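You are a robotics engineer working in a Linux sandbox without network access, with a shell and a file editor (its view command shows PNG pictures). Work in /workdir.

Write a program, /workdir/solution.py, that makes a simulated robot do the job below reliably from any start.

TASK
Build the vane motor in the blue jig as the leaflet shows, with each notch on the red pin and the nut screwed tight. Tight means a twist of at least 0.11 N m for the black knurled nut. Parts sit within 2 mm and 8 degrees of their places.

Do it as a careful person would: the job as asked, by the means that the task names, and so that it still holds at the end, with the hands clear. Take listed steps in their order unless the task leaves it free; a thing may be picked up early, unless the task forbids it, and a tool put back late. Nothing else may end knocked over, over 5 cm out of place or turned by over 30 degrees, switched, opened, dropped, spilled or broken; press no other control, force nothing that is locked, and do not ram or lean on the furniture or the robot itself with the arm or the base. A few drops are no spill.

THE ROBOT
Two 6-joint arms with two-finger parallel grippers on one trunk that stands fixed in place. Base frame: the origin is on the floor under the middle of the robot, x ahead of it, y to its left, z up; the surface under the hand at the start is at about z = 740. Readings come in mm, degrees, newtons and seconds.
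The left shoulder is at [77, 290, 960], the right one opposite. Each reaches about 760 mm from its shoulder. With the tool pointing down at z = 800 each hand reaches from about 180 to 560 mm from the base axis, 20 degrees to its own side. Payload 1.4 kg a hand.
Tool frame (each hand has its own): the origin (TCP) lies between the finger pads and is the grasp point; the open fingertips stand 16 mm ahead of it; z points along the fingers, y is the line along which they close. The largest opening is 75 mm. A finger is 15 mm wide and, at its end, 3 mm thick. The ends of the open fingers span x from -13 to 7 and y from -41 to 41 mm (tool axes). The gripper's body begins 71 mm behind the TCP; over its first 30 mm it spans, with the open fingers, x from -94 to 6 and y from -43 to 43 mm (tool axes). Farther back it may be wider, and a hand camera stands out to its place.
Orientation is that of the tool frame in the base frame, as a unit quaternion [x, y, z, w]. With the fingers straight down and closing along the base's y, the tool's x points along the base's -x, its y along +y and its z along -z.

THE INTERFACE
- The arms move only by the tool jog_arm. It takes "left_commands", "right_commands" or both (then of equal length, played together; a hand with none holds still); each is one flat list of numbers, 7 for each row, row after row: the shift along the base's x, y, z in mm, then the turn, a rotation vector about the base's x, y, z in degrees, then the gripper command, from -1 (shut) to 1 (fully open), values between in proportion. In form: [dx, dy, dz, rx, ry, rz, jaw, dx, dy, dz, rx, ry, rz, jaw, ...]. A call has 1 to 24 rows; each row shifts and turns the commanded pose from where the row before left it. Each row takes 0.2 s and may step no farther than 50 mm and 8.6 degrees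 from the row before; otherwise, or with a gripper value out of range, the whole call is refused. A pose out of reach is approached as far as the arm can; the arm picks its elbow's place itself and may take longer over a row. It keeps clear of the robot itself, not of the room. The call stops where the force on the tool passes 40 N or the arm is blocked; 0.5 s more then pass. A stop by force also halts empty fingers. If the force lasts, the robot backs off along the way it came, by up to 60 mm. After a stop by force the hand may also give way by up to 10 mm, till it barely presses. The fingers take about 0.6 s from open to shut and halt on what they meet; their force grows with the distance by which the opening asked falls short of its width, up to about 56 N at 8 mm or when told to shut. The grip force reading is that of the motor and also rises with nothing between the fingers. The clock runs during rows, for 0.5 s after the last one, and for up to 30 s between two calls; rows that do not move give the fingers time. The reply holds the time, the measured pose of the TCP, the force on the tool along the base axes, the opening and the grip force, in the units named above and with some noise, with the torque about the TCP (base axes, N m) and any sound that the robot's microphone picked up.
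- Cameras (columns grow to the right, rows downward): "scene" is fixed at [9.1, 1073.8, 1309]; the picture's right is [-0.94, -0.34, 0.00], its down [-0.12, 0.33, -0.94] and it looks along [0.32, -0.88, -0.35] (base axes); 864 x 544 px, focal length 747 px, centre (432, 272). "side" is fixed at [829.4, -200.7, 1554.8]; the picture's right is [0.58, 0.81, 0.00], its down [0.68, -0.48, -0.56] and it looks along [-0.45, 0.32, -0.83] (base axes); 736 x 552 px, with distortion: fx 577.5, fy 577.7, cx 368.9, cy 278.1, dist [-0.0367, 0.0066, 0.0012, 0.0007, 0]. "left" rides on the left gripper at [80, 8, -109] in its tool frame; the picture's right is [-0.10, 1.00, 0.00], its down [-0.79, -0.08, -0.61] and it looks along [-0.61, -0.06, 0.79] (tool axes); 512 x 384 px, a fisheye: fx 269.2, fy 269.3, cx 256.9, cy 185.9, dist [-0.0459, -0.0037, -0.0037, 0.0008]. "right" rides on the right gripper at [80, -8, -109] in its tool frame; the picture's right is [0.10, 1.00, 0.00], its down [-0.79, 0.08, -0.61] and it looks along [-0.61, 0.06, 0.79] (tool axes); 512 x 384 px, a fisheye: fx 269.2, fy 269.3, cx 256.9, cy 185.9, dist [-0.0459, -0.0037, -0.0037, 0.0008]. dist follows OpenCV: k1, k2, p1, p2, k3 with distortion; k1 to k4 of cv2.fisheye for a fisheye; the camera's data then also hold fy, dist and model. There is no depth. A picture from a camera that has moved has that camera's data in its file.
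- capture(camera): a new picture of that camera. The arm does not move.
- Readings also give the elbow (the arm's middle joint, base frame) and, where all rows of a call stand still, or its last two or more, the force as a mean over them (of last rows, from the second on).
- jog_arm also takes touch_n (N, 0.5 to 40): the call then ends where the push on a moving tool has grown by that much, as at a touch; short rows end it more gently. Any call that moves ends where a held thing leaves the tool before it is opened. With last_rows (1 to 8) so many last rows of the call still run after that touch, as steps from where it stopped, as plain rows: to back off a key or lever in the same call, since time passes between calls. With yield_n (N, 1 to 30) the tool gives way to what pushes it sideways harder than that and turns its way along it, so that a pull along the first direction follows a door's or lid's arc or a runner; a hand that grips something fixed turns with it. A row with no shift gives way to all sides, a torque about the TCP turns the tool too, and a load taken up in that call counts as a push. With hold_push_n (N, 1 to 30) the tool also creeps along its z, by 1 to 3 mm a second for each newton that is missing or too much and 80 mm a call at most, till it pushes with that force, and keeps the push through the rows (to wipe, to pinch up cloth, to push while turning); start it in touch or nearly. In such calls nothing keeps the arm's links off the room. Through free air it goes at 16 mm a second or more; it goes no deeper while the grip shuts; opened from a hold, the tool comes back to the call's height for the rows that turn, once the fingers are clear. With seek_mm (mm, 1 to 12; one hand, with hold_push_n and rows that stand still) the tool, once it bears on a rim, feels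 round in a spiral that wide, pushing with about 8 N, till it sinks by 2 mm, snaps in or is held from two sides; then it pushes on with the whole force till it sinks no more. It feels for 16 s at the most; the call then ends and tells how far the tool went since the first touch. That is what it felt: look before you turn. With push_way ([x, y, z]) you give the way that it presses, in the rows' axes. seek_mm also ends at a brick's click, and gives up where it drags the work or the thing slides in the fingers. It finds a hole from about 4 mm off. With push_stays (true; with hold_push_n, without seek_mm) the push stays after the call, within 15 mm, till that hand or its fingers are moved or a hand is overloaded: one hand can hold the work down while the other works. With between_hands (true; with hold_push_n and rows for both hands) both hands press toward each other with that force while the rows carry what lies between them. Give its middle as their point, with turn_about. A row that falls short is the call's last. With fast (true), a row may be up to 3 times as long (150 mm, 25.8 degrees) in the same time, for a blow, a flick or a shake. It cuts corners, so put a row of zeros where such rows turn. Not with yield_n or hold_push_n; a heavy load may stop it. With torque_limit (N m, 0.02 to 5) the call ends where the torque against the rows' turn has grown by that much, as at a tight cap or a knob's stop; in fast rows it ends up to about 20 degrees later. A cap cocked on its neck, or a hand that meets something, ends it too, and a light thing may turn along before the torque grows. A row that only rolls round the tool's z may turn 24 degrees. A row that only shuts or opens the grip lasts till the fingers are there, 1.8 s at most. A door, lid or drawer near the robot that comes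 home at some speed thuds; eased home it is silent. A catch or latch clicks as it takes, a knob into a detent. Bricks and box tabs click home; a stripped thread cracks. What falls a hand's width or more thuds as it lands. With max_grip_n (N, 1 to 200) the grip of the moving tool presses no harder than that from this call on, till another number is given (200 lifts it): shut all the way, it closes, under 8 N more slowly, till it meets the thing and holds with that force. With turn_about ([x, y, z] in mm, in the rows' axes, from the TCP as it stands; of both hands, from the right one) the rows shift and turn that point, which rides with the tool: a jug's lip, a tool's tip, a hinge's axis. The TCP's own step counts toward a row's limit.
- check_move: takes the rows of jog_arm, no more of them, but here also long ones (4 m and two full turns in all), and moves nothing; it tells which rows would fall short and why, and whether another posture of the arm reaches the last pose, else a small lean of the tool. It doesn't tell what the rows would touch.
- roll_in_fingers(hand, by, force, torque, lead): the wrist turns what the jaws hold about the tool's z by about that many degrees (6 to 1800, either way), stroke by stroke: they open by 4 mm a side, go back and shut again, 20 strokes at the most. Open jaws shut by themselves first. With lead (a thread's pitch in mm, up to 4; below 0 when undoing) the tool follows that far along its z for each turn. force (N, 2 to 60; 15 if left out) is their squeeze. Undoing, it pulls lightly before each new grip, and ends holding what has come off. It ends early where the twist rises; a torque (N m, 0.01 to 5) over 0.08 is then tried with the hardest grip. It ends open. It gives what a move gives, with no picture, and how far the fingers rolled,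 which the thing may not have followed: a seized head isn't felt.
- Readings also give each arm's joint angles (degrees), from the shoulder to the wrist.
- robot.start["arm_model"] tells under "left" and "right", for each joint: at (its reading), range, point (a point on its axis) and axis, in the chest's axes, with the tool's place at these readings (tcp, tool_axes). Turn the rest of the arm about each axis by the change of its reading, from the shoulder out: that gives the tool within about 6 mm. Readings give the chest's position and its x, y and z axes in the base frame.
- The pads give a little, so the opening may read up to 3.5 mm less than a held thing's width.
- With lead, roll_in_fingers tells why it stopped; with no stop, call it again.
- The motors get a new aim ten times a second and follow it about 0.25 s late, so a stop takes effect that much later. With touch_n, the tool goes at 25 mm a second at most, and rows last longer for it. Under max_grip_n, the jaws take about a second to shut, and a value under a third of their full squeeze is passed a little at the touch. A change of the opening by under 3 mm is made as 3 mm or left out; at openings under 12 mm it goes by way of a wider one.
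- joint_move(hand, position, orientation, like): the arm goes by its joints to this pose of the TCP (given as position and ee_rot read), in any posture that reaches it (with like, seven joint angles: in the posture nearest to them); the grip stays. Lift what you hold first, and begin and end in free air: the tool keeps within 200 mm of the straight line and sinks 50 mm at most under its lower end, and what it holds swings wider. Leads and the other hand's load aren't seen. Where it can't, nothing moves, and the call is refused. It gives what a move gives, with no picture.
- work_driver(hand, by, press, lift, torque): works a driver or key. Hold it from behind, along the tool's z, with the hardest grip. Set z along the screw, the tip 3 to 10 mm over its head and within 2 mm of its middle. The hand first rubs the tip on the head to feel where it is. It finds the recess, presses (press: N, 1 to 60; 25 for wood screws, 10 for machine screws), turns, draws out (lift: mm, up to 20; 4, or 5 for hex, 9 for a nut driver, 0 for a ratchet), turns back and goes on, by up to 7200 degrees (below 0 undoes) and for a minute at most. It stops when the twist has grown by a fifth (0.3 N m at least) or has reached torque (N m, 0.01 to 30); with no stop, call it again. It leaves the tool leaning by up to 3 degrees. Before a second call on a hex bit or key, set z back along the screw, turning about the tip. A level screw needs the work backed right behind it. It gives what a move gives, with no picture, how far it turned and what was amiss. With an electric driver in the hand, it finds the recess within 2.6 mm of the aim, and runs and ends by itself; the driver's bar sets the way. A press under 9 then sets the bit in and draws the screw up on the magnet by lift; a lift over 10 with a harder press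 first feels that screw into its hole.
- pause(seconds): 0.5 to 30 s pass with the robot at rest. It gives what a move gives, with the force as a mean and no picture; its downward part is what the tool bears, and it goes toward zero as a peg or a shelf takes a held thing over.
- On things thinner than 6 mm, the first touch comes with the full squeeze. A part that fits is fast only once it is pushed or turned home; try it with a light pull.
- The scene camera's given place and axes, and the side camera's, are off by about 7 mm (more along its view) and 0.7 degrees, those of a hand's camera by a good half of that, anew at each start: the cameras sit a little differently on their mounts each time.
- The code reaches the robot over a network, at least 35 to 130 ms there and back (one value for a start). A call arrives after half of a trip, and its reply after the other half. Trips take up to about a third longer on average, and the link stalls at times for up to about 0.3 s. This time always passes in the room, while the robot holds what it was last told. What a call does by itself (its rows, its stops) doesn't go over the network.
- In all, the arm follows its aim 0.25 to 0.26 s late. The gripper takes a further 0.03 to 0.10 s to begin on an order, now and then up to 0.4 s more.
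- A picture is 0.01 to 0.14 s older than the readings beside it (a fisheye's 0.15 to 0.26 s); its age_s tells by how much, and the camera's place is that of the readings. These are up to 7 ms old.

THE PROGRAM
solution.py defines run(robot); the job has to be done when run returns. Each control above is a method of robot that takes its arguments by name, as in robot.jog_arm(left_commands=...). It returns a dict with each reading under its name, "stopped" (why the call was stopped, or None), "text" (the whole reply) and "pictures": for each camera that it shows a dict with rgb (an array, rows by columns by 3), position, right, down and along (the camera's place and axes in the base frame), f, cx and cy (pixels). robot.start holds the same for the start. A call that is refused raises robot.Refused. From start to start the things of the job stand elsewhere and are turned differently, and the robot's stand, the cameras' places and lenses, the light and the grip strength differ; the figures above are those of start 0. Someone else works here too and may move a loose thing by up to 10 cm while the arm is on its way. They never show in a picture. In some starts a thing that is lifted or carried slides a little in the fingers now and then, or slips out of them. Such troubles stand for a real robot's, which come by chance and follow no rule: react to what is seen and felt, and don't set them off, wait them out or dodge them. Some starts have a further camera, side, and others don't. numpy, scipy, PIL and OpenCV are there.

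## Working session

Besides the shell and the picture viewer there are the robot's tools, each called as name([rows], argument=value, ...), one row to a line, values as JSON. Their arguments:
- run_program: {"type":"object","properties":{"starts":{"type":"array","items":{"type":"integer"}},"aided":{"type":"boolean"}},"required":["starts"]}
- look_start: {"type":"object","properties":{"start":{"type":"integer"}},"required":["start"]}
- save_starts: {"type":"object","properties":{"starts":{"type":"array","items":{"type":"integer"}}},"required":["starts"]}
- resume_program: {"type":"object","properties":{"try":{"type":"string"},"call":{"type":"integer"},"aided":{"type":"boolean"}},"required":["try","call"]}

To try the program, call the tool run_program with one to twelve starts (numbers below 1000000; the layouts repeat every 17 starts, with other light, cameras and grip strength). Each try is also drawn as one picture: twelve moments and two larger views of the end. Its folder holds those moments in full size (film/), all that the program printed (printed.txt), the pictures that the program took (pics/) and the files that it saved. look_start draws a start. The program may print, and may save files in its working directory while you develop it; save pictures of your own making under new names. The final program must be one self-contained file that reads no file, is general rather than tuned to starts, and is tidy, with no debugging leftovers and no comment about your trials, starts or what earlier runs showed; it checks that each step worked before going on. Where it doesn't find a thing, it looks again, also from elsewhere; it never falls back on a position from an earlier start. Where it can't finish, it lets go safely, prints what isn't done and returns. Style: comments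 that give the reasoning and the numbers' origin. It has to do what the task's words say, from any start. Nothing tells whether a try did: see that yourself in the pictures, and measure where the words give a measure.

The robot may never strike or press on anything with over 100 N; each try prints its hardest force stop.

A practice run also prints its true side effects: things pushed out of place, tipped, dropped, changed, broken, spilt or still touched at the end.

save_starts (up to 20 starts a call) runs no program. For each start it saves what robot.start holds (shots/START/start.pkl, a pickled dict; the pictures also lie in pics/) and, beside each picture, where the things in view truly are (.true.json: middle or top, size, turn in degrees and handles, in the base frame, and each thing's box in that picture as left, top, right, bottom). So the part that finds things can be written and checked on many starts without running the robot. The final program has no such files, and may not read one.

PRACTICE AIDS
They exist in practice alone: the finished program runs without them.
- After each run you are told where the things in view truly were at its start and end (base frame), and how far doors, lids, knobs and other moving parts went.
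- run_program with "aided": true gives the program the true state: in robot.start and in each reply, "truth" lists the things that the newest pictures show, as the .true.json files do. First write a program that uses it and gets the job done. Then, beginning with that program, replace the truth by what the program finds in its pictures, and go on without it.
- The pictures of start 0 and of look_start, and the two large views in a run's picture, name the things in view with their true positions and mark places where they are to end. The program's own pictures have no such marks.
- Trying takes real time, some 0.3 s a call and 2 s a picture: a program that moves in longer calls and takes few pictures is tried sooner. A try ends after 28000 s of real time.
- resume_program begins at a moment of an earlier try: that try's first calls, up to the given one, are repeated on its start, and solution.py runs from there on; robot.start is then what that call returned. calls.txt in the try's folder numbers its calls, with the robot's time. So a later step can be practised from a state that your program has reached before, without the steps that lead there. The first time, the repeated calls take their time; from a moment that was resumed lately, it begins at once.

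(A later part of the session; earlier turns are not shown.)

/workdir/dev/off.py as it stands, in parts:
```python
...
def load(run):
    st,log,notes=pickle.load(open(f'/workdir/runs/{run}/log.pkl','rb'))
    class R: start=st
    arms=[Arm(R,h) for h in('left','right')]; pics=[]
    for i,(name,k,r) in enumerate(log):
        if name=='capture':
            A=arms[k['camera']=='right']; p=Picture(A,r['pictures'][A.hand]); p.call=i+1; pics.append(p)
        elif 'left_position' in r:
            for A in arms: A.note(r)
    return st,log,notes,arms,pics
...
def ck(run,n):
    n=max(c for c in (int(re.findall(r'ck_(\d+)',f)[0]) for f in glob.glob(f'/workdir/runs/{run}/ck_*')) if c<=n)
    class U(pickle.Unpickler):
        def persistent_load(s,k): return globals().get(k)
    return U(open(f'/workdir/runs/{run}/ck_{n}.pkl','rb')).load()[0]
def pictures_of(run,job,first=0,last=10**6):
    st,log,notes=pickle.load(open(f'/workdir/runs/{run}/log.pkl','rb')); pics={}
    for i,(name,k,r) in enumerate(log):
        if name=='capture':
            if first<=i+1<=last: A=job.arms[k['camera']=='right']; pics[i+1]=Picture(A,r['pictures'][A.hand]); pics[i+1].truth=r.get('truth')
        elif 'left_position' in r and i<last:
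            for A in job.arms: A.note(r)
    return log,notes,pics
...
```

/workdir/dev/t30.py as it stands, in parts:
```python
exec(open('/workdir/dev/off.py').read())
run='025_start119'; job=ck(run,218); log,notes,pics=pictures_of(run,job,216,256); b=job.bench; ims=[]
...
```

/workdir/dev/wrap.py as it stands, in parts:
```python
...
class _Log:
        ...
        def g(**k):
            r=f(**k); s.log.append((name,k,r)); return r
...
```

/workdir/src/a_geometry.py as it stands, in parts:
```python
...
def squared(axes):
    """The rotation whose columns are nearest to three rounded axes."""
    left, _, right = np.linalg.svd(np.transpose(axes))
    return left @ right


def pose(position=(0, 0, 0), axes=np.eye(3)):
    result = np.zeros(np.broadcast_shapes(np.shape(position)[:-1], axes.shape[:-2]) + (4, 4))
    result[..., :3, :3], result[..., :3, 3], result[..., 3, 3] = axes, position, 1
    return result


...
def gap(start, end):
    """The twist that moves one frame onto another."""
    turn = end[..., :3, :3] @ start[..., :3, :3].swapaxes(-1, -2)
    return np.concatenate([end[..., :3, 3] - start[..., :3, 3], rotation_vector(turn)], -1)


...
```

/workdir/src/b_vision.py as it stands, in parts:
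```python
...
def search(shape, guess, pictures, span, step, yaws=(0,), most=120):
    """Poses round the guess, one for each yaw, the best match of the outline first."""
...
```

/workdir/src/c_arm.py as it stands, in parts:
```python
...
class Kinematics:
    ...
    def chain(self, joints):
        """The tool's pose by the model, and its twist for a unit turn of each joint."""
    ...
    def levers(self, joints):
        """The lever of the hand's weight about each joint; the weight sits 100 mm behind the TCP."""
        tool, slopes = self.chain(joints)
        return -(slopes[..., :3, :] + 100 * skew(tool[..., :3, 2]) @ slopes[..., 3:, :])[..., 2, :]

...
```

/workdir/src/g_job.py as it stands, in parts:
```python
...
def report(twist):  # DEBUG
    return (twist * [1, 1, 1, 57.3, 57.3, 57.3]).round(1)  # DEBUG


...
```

```bash
cd /workdir && cat > dev/t31.py <<'E'
exec(open('/workdir/dev/off.py').read())
run=sys.argv[1]; job=ck(run,218); log,notes,pics=pictures_of(run,job,1,1000); D=[]
for c,p in pics.items():
    a=p.arm; l=p.lens; given=pose(l['position'],squared([l['right'],l['down'],l['along']])); mine=a.chain(p.joints)[0]@a.mount
    d=report(gap(mine,given)); D.append(d)
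    if len(sys.argv)>2 and int(sys.argv[2])<=c<=int(sys.argv[3]): print(c,a.hand,d,np.degrees(p.joints).round(1),l['age_s'],a.levers(p.joints).round())
D=np.array(D); print(np.percentile(np.abs(D),[50,90,100],axis=0))
for a in job.arms: print(np.degrees(a.errors[:6]),np.degrees(a.errors[6:12])*100,a.errors[12:18])
E
python3 dev/t31.py 025_start119 216 256
```

```text
218 left [-0.   0.9  0.2  0.  -0.1 -0. ] [ 9.3 67.9 25.7 80.4 89.7 60.9] 0.182 [ -0. 486. 242.  -7.  39.  -4.]
220 left [-0.3  0.7  0.1 -0.   0.   0. ] [12.7 69.5 20.4 78.7 95.3 43.6] 0.165 [ -0. 489. 242.  -3.  24.  -3.]
222 left [-0.9  1.1 -0.6  0.   0.2 -0. ] [12.9 68.9 44.5 59.  95.4 43.7] 0.184 [ -0. 482. 236. -13.  24.  -1.]
226 left [-0.9  0.2  0.1  0.1  0.  -0. ] [  17.7   55.    48.9   73.8   89.6 -104.3] 0.164 [ -0. 485. 269.  17. -42.   2.]
228 left [-0.6  0.2  0.2 -0.   0.   0. ] [ 15.4  15.4 114.6  17.5  90.1  -2. ] 0.164 [ -0. 335. 265.  38.  -1.   1.]
230 left [-0.2  1.3  0.3 -0.  -0.   0. ] [10.9 63.  32.5 81.6 89.7 99. ] 0.183 [ -0. 499. 264.  14.  44.  -2.]
232 left [ 0.   0.7 -0.  -0.  -0.   0. ] [10.4 70.9 21.5 78.9 89.8 48.7] 0.185 [ -0. 489. 240.  -8.  33.  -5.]
234 left [-0.4  0.5 -0.2  0.   0.2  0. ] [12.6 65.9 30.8 75.8 95.3 43.3] 0.168 [ -0. 478. 237. -13.  24.  -1.]
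236 left [-0.1  0.6  0.2 -0.  -0.   0. ] [12.8 65.5 52.4 55.3 95.3 43.3] 0.168 [ -0. 470. 230. -15.  24.  -1.]
239 left [-0.2  0.7 -0.1 -0.   0.  -0. ] [13.  66.2 51.1 54.7 95.6 43.5] 0.158 [ -0. 475. 233. -12.  23.  -1.]
245 left [-1.1  0.5  0.3  0.   0.   0. ] [  18.    53.6   51.8   72.1   89.9 -104.1] 0.184 [ -0. 482. 269.  17. -43.   2.]
247 left [-0.6  0.4  0.4  0.   0.   0. ] [ 16.   13.6 117.5  16.1  90.1  -1.3] 0.163 [ -0. 325. 263.  39.  -1.   1.]
249 left [-0.3  1.3  0.   0.  -0.1  0. ] [11.5 60.  38.6 78.7 89.8 99.4] 0.163 [ -0. 494. 265.  14.  44.  -2.]
251 left [-0.   0.7  1.1 -0.1 -0.3 -0. ] [10.4 72.7 16.6 81.5 89.8 49.1] 0.187 [ -0. 490. 238.  -6.  33.  -5.]
253 left [-0.9  0.4 -1.6  0.1  0.4 -0. ] [10.6 76.1 27.6 72.6 89.8 48. ] 0.169 [ -0. 488. 232. -20.  33.  -2.]
[[0.3 0.5 0.2 0.  0.  0. ]
 [0.7 1.3 0.5 0.1 0.1 0. ]
 [1.3 1.5 1.6 0.1 0.4 0.1]]
[-0.43  0.68 -0.25  1.94  0.15  1.63] [0.   0.   0.11 0.39 0.36 0.  ] [ 0.48 -1.41  2.46 -0.57  0.46  0.89]
[ 0.35 -1.04  0.24  1.03  1.19  1.96] [0.   0.15 0.16 0.44 0.01 0.  ] [-0.48  1.41 -1.93 -2.06  2.07 -1.31]
```

```bash
cd /workdir && python3 - <<'E'
import pickle
st,log,notes=pickle.load(open('runs/025_start119/log.pkl','rb'))
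for i in list(range(215,224))+list(range(230,240))+list(range(249,254)):
    n,k,r=log[i]
    if 'left_position' in r: print(i+1,list(k)[0][:5],len(list(k.values())[0])//7,r['left_position'],r['left_ft_force'],r['left_ft_torque'],r['left_joint angles'],r['left_grip_width'], [l for l in r['text'].split('\n') if not l.startswith(('left_','right_','chest','clock','left joints'))])
    else: print(i+1,n,r['pictures'][k['camera']]['position'])
E
```

```text
216 right 24 [255.4, 335.6, 949.5] [1.0, 0.3, 0.7] [0.01, 0.02, 0.03] [-8.0, -8.5, 0.0, 119.0, 67.0, 90.2, -9.8] 74.8 ["right joints allow a turn about the tool's z of: [140.0, -110.0]"]
217 left_ 18 [563.9, 178.1, 862.4] [-8.8, 2.0, -1.9] [-0.04, -0.35, -0.02] [9.2, 67.9, 0.0, 25.7, 80.4, 89.7, 60.9] 74.8 []
218 capture [496.5 123.2 965.9]
219 left_ 9 [572.6, 169.3, 868.9] [-5.6, 1.7, -1.1] [-0.08, -0.24, -0.03] [12.7, 69.5, 0.0, 20.4, 78.7, 95.2, 43.6] 74.8 []
220 capture [478.1 130.2 957.7]
221 left_ 10 [559.1, 171.0, 768.0] [6.4, -0.7, 0.1] [0.02, 0.05, -0.05] [12.9, 68.9, 0.0, 44.5, 59.0, 95.4, 43.7] 71.7 []
222 capture [469.9 130.8 861.3]
223 left_ 7 [557.1, 172.3, 794.0] [-0.3, -0.1, -1.6] [0.0, -0.05, -0.04] [12.8, 67.8, 0.0, 40.7, 64.6, 95.4, 43.6] 71.7 []
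224 left_ 24 [558.8, 186.1, 870.8] [10.4, -4.7, 1.1] [0.08, 0.08, 0.07] [17.6, 55.5, 0.0, 48.0, 74.1, 89.8, -102.9] 74.8 []
231 left_ 13 [569.4, 171.9, 854.0] [-0.4, -0.3, -2.7] [-0.07, -0.43, 0.05] [10.4, 70.9, 0.0, 21.5, 78.9, 89.8, 48.7] 74.8 []
232 capture [485.8 132.2 952.4]
233 left_ 8 [555.8, 174.6, 854.3] [9.4, -2.3, 0.6] [-0.02, 0.05, 0.03] [12.5, 65.9, 0.0, 30.8, 75.8, 95.3, 43.3] 74.8 []
234 capture [467.2 134.1 948.2]
235 left_ 9 [546.5, 174.6, 763.4] [3.2, -1.4, -0.3] [-0.03, 0.05, 0.02] [12.8, 65.5, 0.0, 52.4, 55.3, 95.3, 43.3] 71.7 []
236 capture [458.9 134.3 858.5]
237 left_ 5 [551.1, 171.1, 761.7] [-5.7, 0.6, 0.3] [-0.03, 0.07, -0.03] [13.1, 65.9, 0.0, 52.0, 54.1, 95.7, 43.5] 71.7 []
238 left_ 3 [552.5, 171.9, 762.5] [5.9, -1.5, 1.5] [-0.05, -0.04, 0.03] [13.0, 66.2, 0.0, 51.1, 54.7, 95.6, 43.5] 57.0 []
239 capture [463.  131.6 855.5]
240 left_ 16 [548.0, 162.0, 862.9] [4.3, -1.5, 0.9] [0.01, -0.02, 0.0] [13.9, 61.5, 0.0, 37.4, 73.6, 95.7, 50.0] 0.0 ['stopped in row 6 (left hand): the held thing left the tool; the commanded pose is now the measured one']
250 left_ 13 [571.7, 171.7, 859.4] [2.2, -0.1, -1.9] [-0.04, -0.39, -0.01] [10.4, 72.7, 0.0, 16.6, 81.5, 89.8, 49.1] 74.6 []
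251 capture [487.3 131.6 958.3]
252 left_ 9 [559.9, 172.8, 782.0] [-10.2, 1.7, 1.5] [-0.04, -0.1, 0.05] [10.6, 76.1, 0.0, 27.6, 72.6, 89.8, 48.0] 74.6 []
253 capture [483.2 132.2 884.9]
254 left_ 6 [553.5, 172.9, 757.4] [5.6, -0.1, 1.3] [-0.03, -0.11, -0.01] [10.7, 78.0, 0.0, 29.6, 70.6, 89.7, 48.1] 74.6 []
```

View /workdir/pics/f.png

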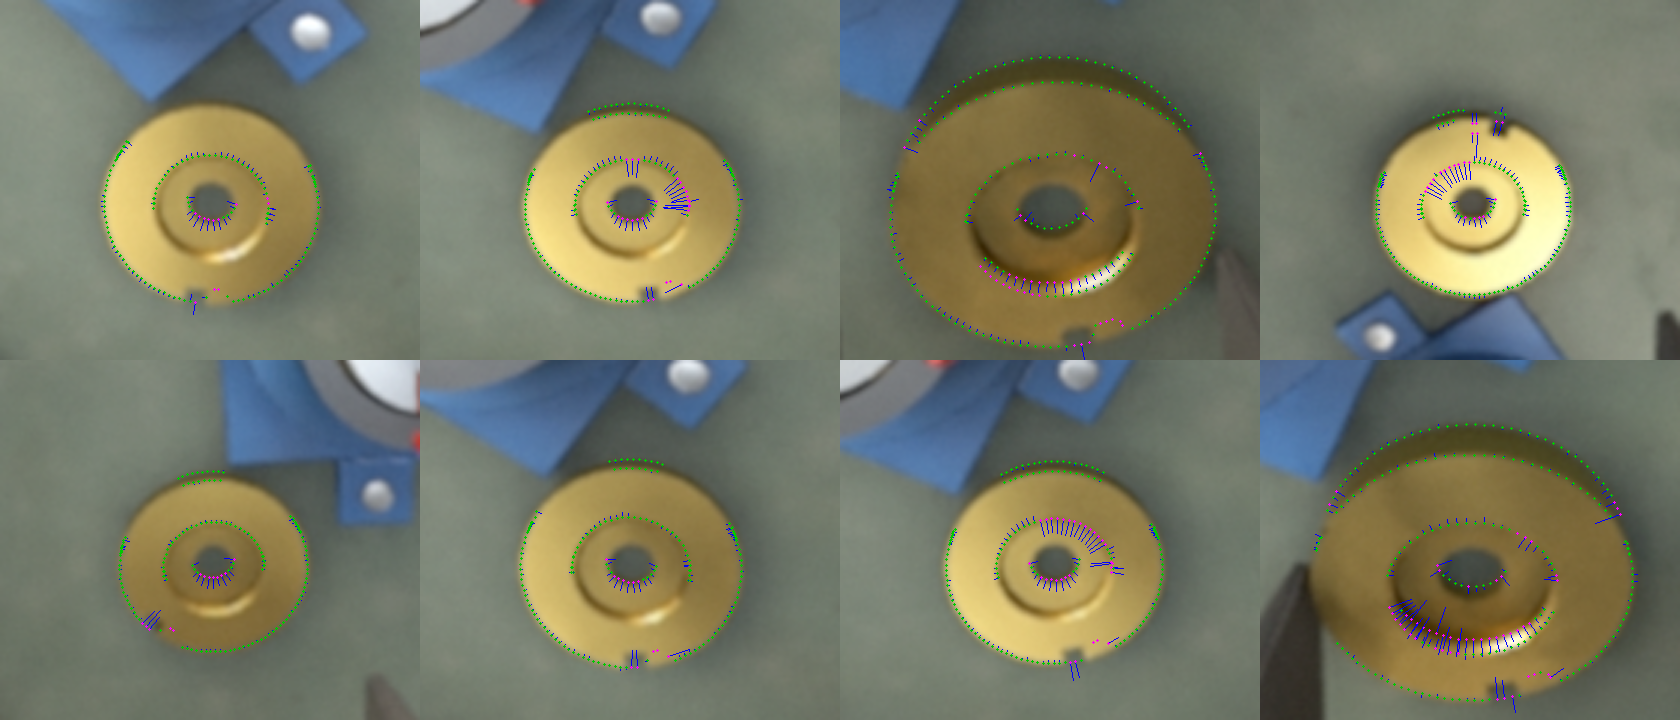

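```bash
cd /workdir && cat > dev/st.py <<'E'
"""st.py RUN..: per move: close-look shift, grip-look shift, jig shifts during insertion"""
import sys,re,glob,numpy as np
np.set_printoptions(precision=1,suppress=True,linewidth=200)
V=lambda s:np.array(s.split(),float)
for run in [r for a in sys.argv[1:] for r in sorted(glob.glob('/workdir/runs/'+a+'*'))]:
    T=open(run+'/trace.txt').read(); print('####',run.split('/')[-1])
    for b in T.split('\n== ')[1:]:
        if 'gripped' not in b: continue
        h=b.split('\n')[0]; m=re.match(r'(.*) call (\d+) (\w)\w+ \((-?\d+)',h); pre,post=b.split('gripped')
        c=re.findall(r'check .*?\[([^\]]*)\]',pre)[-1]; g=re.search(r'(?:check|held) .*?\[([^\]]*)\]',post); J=[np.linalg.norm(V(x)[:3]) for x in re.findall(r'jig .*?\[([^\]]*)\]',post)]
        print(m[1][:7].ljust(7),m[3],m[4].rjust(2),'close',V(c)[:3],'at',pre.count('   at '),'grip',g and V(g[1])[:3],'jig',np.array(J[:9]))
E
python3 dev/st.py 025_start119 025_start124; awk '/^== vane/{n++} n==1' runs/025_start119/trace.txt | grep -E 'over|peck|lower|==' | cut -c1-90 | head -30
```

```text
#### 025_start119
bearing l  0 close [-1.2 -0.8  1. ] at 1 grip [-0.9 -0.2 -0.5] jig [1.8 0.6 2.5 0.4 0.4 1.3]
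lower p l  0 close [-0.9 -2.3 -0.3] at 1 grip [-0.3 -0.  -0.2] jig [3.5 0.2 0.6 1.5]
rotor   l  0 close [-0.5 -0.9  0.1] at 1 grip [-0.  0. -0.] jig [1.6 0.7 1.1]
cylinde l  0 close [-1.1 -1.2  0.5] at 1 grip [ 0.4 -0.  -0.3] jig [1.4 2.3 0.4 3.1]
vane    l  8 close [-2.1 -0.8 -0.8] at 4 grip [0.8 0.9 1. ] jig [0.4 0.6 0.5 0.4 0.4 0.3 0.3 1.4 1.2]
vane    l  0 close [-2.2  1.2 -1.3] at 2 grip [0.9 0.9 0.2] jig [1.9 1.4 1.2 1.1 0.9 1.1]
vane    r 30 close [-0.   0.9  0.4] at 2 grip [ 0.3 -1.6  0.7] jig [2.5 1.4 1.5]
vane    r 30 close [-0.4  0.6  0.3] at 1 grip [0.1 0.8 0.5] jig [3.8 0.8 0.8 0.9]
upper p l  8 close [ 0.8 -1.9  2.1] at 1 grip [-0.9  0.2 -0.4] jig []
upper p l  0 close [-0.5 -2.  -5. ] at 6 grip [2.4 0.  1.1] jig [5.2 3.  0.5 1.6]
bearing r 30 close [0.7 0.5 0.4] at 4 grip [-1.5 -0.1 -0.9] jig [2.1 2.1 1.  0.5 0.3 0.8 0.5 0.5 0.1]
nut     r 30 close [-2.1  1.5 -0.1] at 1 grip [-2.9 -0.1 -1.9] jig [2.1 0.6 1.7 0.5 0.3 0.2 1.  1.3]
#### 025_start124
bearing l  0 close [-0.2  0.2  1.6] at 1 grip [-0.4 -0.4 -0.2] jig [1.4 2.2 0.9 0.7]
lower p l  0 close [-0.7 -0.4  2.4] at 1 grip [-0.1 -0.4 -0.4] jig [1.9 1.3 0.5]
rotor   r 16 close [-0.1  0.6  0.3] at 1 grip [-0.6 -0.1 -0.3] jig [4.6 1.6 0.4 1.  1. ]
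cylinde l  0 close [-0.1 -0.4  0.6] at 1 grip [-0.8 -0.1 -0.5] jig [1.  0.9 1.1 1.3]
vane    l  0 close [-0.4 -0.7 -0. ] at 1 grip [0.3 0.  0.5] jig [2.3 0.6 1.2 0.9 1.2]
vane    l  0 close [-1.9  1.4 -1.5] at 2 grip [-0.7  0.3  0.4] jig [1.7 0.9 1.3 0.5]
vane    l  0 close [-0.7 -0.1  0.4] at 1 grip [0.1 0.4 0.4] jig [1.7 0.7 0.8 0.9]
vane    l 24 close [-0.8 -0.6  0.9] at 1 grip [-0.1  0.2  0.7] jig [2.2 1.  0.6]
upper p r  0 close [-0.8  1.1 -0.3] at 2 grip [-0.2  0.  -0.2] jig []
upper p l  0 close [-1.6 -0.3  0.6] at 5 grip [ 0.9 -0.3  0.1] jig [2.9 0.5 0.6 1. ]
bearing l  0 close [-1.5  0.7  0.9] at 3 grip [-0.1 -0.1 -0. ] jig [1.6 0.6 0.3 0.2 0.3 0.1 1.5 0.2]
nut     r  0 close [ 0.3  1.6 -1. ] at 1 grip [0.4 0.1 0.3] jig [2.9 1.  0.8]
== vane call 114 left (8, 6) cost 1.8 at [440. -36.] to [508.  99. 774.] yaws [-102, 0]
  over 23.3 [ 2.2 -0.7 29.7 -0.3 -0.5 -0.6] [0. 0.] 
  peck [-0.8  0.6 23.1 -0.2 -0.2 -0.1] [0.3, 1.2, 0.6]
  over 23.3 [-1.2  0.5 23.5  0.1  0.  -0.5] [ 0.   -0.25] 
  peck [ 0.7 -0.4 21.5 -0.2 -0.3 -0. ] [-4.1, 0.8, 1.2]
  over 23.3 [ 0.1 -0.6 21.6 -0.2 -0.2  0. ] [0.25 0.25] 
  peck [-1.  -0.1 23.2  0.  -0.  -0.1] [1.2, -0.5, 1.6]
  over 23.3 [-0.9 -0.1 22.9 -0.   0.1 -0. ] [0.5 0.5] 
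  peck [ 0.5  0.7 22.6  0.2 -0.2 -0. ] [-0.8, -0.5, 3.3]
  over 23.3 [ 0.6  0.5 22.9  0.2 -0.3 -0.1] [0.   1.25] 
  peck [ 1.1  0.6 22.6  0.2 -0.3  0. ] [-6.5, 2.7, 1.1]
  over 23.3 [ 0.8  0.3 22.7  0.1 -0.5  0.2] [ 0.   -1.25] 
  peck [ 0.2 -2.7 22.8 -0.5 -0.5  0. ] [-6.5, 2.8, 1.2]
  over 23.3 [ 0.5 -2.3 22.9 -0.6 -0.4 -0.1] [0.   1.25] askew
  over 23.3 [-0.4 -0.9 23.6 -0.1 -0.1  0.1] [0.   1.25] 
  peck [ 0.3  0.8 21.6  0.5 -0.3  0. ] [-3.3, 0.4, 1.8]
  over 23.3 [ 0.4  1.2 22.7  0.5 -0.4 -0.1] [ 0.   -1.25] 
  peck [ 0.4 -2.2 22.6 -0.3 -0.   0. ] [-1.9, 0.9, 1.3]
  over 23.3 [-0.  -2.4 22.8 -0.2 -0.2 -0.2] [ 0.   -1.25] 
  peck [ 0.5 -1.7 22.7 -0.  -0.2 -0.1] [-4.5, 2.0, 2.1]
  over 23.3 [ 0.6 -1.9 22.7 -0.  -0.1  0. ] [-0.25 -1.  ] 
  peck [-1.4 -1.9 22.1  0.3  0.4 -0.1] [0.5, -1.1, 1.9]
  over 23.3 [-1.1 -1.4 22.2  0.2  0.4  0.1] [ 0.75 -0.75] 
  peck [ 0.2 -1.  22.1  0.4  0.1  0. ] [-0.5, -0.3, 1.7]
  over 23.3 [ 0.2 -0.9 22.1  0.4  0.1 -0.2] [-0.5   1.25] 
  peck [ 0.2 -0.1 20.8  0.8  0.1 -0. ] [-6.2, 2.2, 0.1]
  lower [-0.1  0.9 17.6  0.2 -0.   0.1] [-7.0, 3.3, -1.6]
```

```bash
cd /workdir && for r in 025_start119 025_start124; do awk '/^== bearing/{n++} n==2' runs/$r/trace.txt | awk '/^== spanner/{exit} 1' | grep -E 'over|peck|lower|==|placed|felt|at |anew' | cut -c1-110 | head -52; done
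```

```text
== bearing call 272 right (30, 3.5) cost 3.1 at [ 497. -139.] to [493.  99. 803.] yaws [-48, 42]
   felt 87 0.75 [-1.3  2.1  1.1  0.   0.  -0. ] level 738.8 [-0.4, 0.8, 6.6]
   at [ 0.8 -3.7 -2.3] [-0.3  1.2 -0.5]
   at [ 0.6 -4.1 -2. ] [-0.6  1.3 -0.2]
   at [ 2.9  0.8 -2.3] [ 0.2  0.1 -0.4]
   at [ 1.7  0.6 -1. ] [ 0.2  0.  -0.2]
   held 165 0.92 [-1.5 -0.1 -0.9  0.2  0.5 -0.2] total [ 0.1 -0.1 -2.6 -0.   0.1 -0.5] anew
   held 167 0.73 [-1.  -0.   1.9 -0.1  1.7  0.1] total [-0.8 -0.1 -0.6 -0.1  1.7 -0.4] anew
  over 7.5 [ 3.2 -7.8 19.8 -0.4 -0.2 -0.6] [0. 0.] askew
  over 7.5 [ 3.1 -7.  20.1 -1.1 -0.7 -0.4] [0. 0.] askew
  over 7.5 [-1.4 -0.1 13.3  0.3  0.1 -0.2] [0. 0.] 
  peck [-0.9  0.1  7.1  0.7  0.2 -0.1] [-6.2, -4.6, 1.5]
  over 7.5 [-0.8  0.5  7.1  0.3  0.4 -0. ] [ 0.25 -0.25] 
  peck [-0.8 -0.5  8.   0.3  0.4 -0.2] [-0.2, 0.3, 1.2]
  over 7.5 [-0.2 -0.2  8.  -0.   0.1  0. ] [0.75 0.  ] 
  peck [ 1.1 -0.6  9.1  0.  -0.   0. ] [1.2, 0.4, 2.1]
  over 7.5 [ 0.7 -0.7  9.  -0.3  0.2  0.1] [0.5 0.5] 
  peck [0.3 1.2 7.1 0.3 0.5 0.1] [-4.9, -5.2, 1.0]
  over 7.5 [-0.   0.8  6.9  0.4 -0.  -0.1] [0.75 0.25] 
  peck [-0.4  0.8  7.   0.4  0.  -0.2] [-2.8, -2.7, 1.1]
  over 7.5 [-0.4  0.9  6.9  0.  -0.1 -0.2] [1.   0.25] 
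  peck [ 0.6  0.2  6.5  0.1 -0.2 -0.1] [-3.5, -4.8, 0.2]
  over 7.5 [0.9 0.6 7.  0.2 0.6 0.1] [-0.5 -1. ] 
  peck [-1.6 -1.   7.7 -0.2  1.4 -0.2] [-0.1, -0.8, 1.6]
  over 7.5 [-1.5 -0.8  7.4 -0.1  0.2 -0.5] [-0.25 -1.  ] 
  peck [-1.4 -1.2  6.8 -0.2  0.2 -0.1] [-5.5, -4.8, 0.5]
  over 7.5 [-1.1 -1.2  7.   0.2  1.4  0.2] [ 0. -1.] 
  peck [-0.  -1.2  6.4  0.3  0.9 -0.4] [2.5, 1.5, 1.9]
  over 7.5 [ 0.  -1.3  6.   0.2  1.1 -0.4] [ 1.25 -0.25] 
  peck [ 0.1 -0.2  5.9  0.6  1.1 -0.2] [-5.0, -4.4, 0.7]
  placed 157 0.75 [-0.3  0.4 -0.8 -0.2  0.8  0. ] [([500.0, 100.0, 807.0], 41.0, 0), ([500.0, 100.0, 765.0], -
== nut call 316 right (30, 3.5) cost 3.1 at [ 573. -174.] to [493.  99. 819.] yaws [-48, 42]
   felt 119 0.56 [ 1.4  0.4 -2.   0.   0.1  0. ] level 738.4 [0.7, 1.0, 4.3]
   at [ 0.3 -1.  -0. ] [ 0.2  0.4 -0.1]
   held 88 0.61 [-2.9 -0.1 -1.9 -0.1  0.7  0.1] total [-0.8 -0.1 -0.2 -0.3  0.  -0. ] anew
  over 5 [-5.1  1.6  7.8  0.   0.5 -0.6] [0. 0.] askew
  over 5 [-2.8  0.2  9.5  0.2  0.6 -0.3] [0. 0.] 
  peck [-1.  -0.7  5.3  0.4  0.1 -0.1] [-3.5, -3.7, 0.8]
  over 5 [ 0.2  0.1  6.1  0.3  0.1 -0.1] [-0.5  -0.25] 
  peck [-2.2 -0.2  5.1  0.4  0.7 -0.2] [-5.7, -5.2, 0.1]
  over 5 [-2.1  0.   4.8  0.3  0.6 -0.1] [-0.5  -0.25] 
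  peck [-0.8  0.6  3.6  0.5  0.5 -0.1] [-6.4, -4.9, -0.4]
  over 5 [-0.9  0.3  3.5  0.9  0.8 -0.2] [ 0.   -0.75] 
  peck [-0.7 -0.   3.4  0.8  0.7 -0. ] [-5.5, -3.9, 0.6]
  over 5 [-0.9  0.1  3.4  0.5  0.5  0.1] [ 0.25 -0.75] 
  peck [-0.1  0.5  1.8  0.6  0.5 -0. ] [-4.1, -4.2, -0.3]
  lower [ 0.4  0.   0.3 -0.1 -0.1 -0. ] [4.8, 4.7, 2.4]
  placed 111 0.75 [-0.2 -0.5 -0.1 -0.2 -0.3  0. ] [([500.0, 100.0, 827.0], 96.0, 0)]
== bearing call 217 left (0, 1.0) cost 0.1 at [ 280. -116.] to [389. 105. 803.] yaws [-168, -77]
   felt 199 0.63 [ 2.3 -0.1  4.2 -0.  -0.  -0. ] level 743.8 [-0.1, -1.4, 8.2]
   at [ 0.3 -1.7 -2.1] [ 0.2 -0.1 -0.1]
   at [ 0.9 -3.  -1.2] [ 0.5  0.1 -0.1]
   at [ 0.6 -0.7 -0.1] [ 0.1 -0.1 -0.1]
   held 160 0.69 [-0.1 -0.1 -0.  -0.1 -0.6  0.1] total [ 1.  -0.1  0.4 -0.2 -0.7 -0.1] anew
  over 7.5 [ 1.2  3.9 21.1  0.7 -0.3 -0.6] [0. 0.] askew
  over 7.5 [ 1.7  3.5 21.1  0.3 -0.3  0. ] [0. 0.] askew
  over 7.5 [ 1.6  3.7 21.2  0.3 -0.3 -0. ] [0. 0.] askew
  over 7.5 [ 1.7  3.6 21.4  0.1 -0.2 -0.1] [0. 0.] askew
  over 7.5 [ 1.7  3.4 21.3  0.2 -0.1 -0. ] [0. 0.] askew
  placed 150 0.79 [ 0.6 -0.1  0.2 -0.6  0.2 -0. ] [([400.0, 100.0, 807.0], 78.0, 0), ([400.0, 100.0, 765.0], 1
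== nut call 245 right (0, 1.0) cost 0.6 at [ 415. -208.] to [389. 105. 819.] yaws [72, 163]
   felt 98 0.61 [ 0.2  0.5 -0.9  0.  -0.   0. ] level 739.0 [-2.1, -0.3, 5.9]
   at [-0.3 -0.5  0.1] [-0.1  0.  -0.2]
   held 66 0.7 [ 0.4  0.1  0.3  0.2  1.6 -0.1] total [-0.9  0.1  0.9  0.3  1.5 -0.4] anew
  over 5 [-2.8 -0.2 15.2 -0.8 -0.7 -1.3] [0. 0.] 
  peck [-0.6  1.7  1.3  0.2 -0.6 -0.2] [0.5, 0.5, 0.7]
  lower [-0.7  1.3 -3.2  0.1 -0.3 -0. ] [-4.4, -5.7, -0.7]
   held 69 0.68 [-2.6  0.2  3.4  0.1 -0.3 -0. ] total [-3.5  0.3  4.3  0.3  1.2 -0.4] anew
  placed 109 0.61 [ 0.1 -0.5 -1.9 -0.  -1.5  0.1] [([400.0, 100.0, 827.0], 57.0, 0)]
```

```bash
cd /workdir && ls && wc -l src/*.py
```

```text
build.py
crops.py
dev
lay.py
mont.py
old
pics
runs
shots
solution.py
src
src_bak6
src_bak7
start0
  310 src/a_geometry.py
  183 src/b_vision.py
  297 src/c_arm.py
  176 src/d_bench.py
  123 src/e_plan.py
  219 src/f_survey.py
  450 src/g_job.py
 1758 total
```

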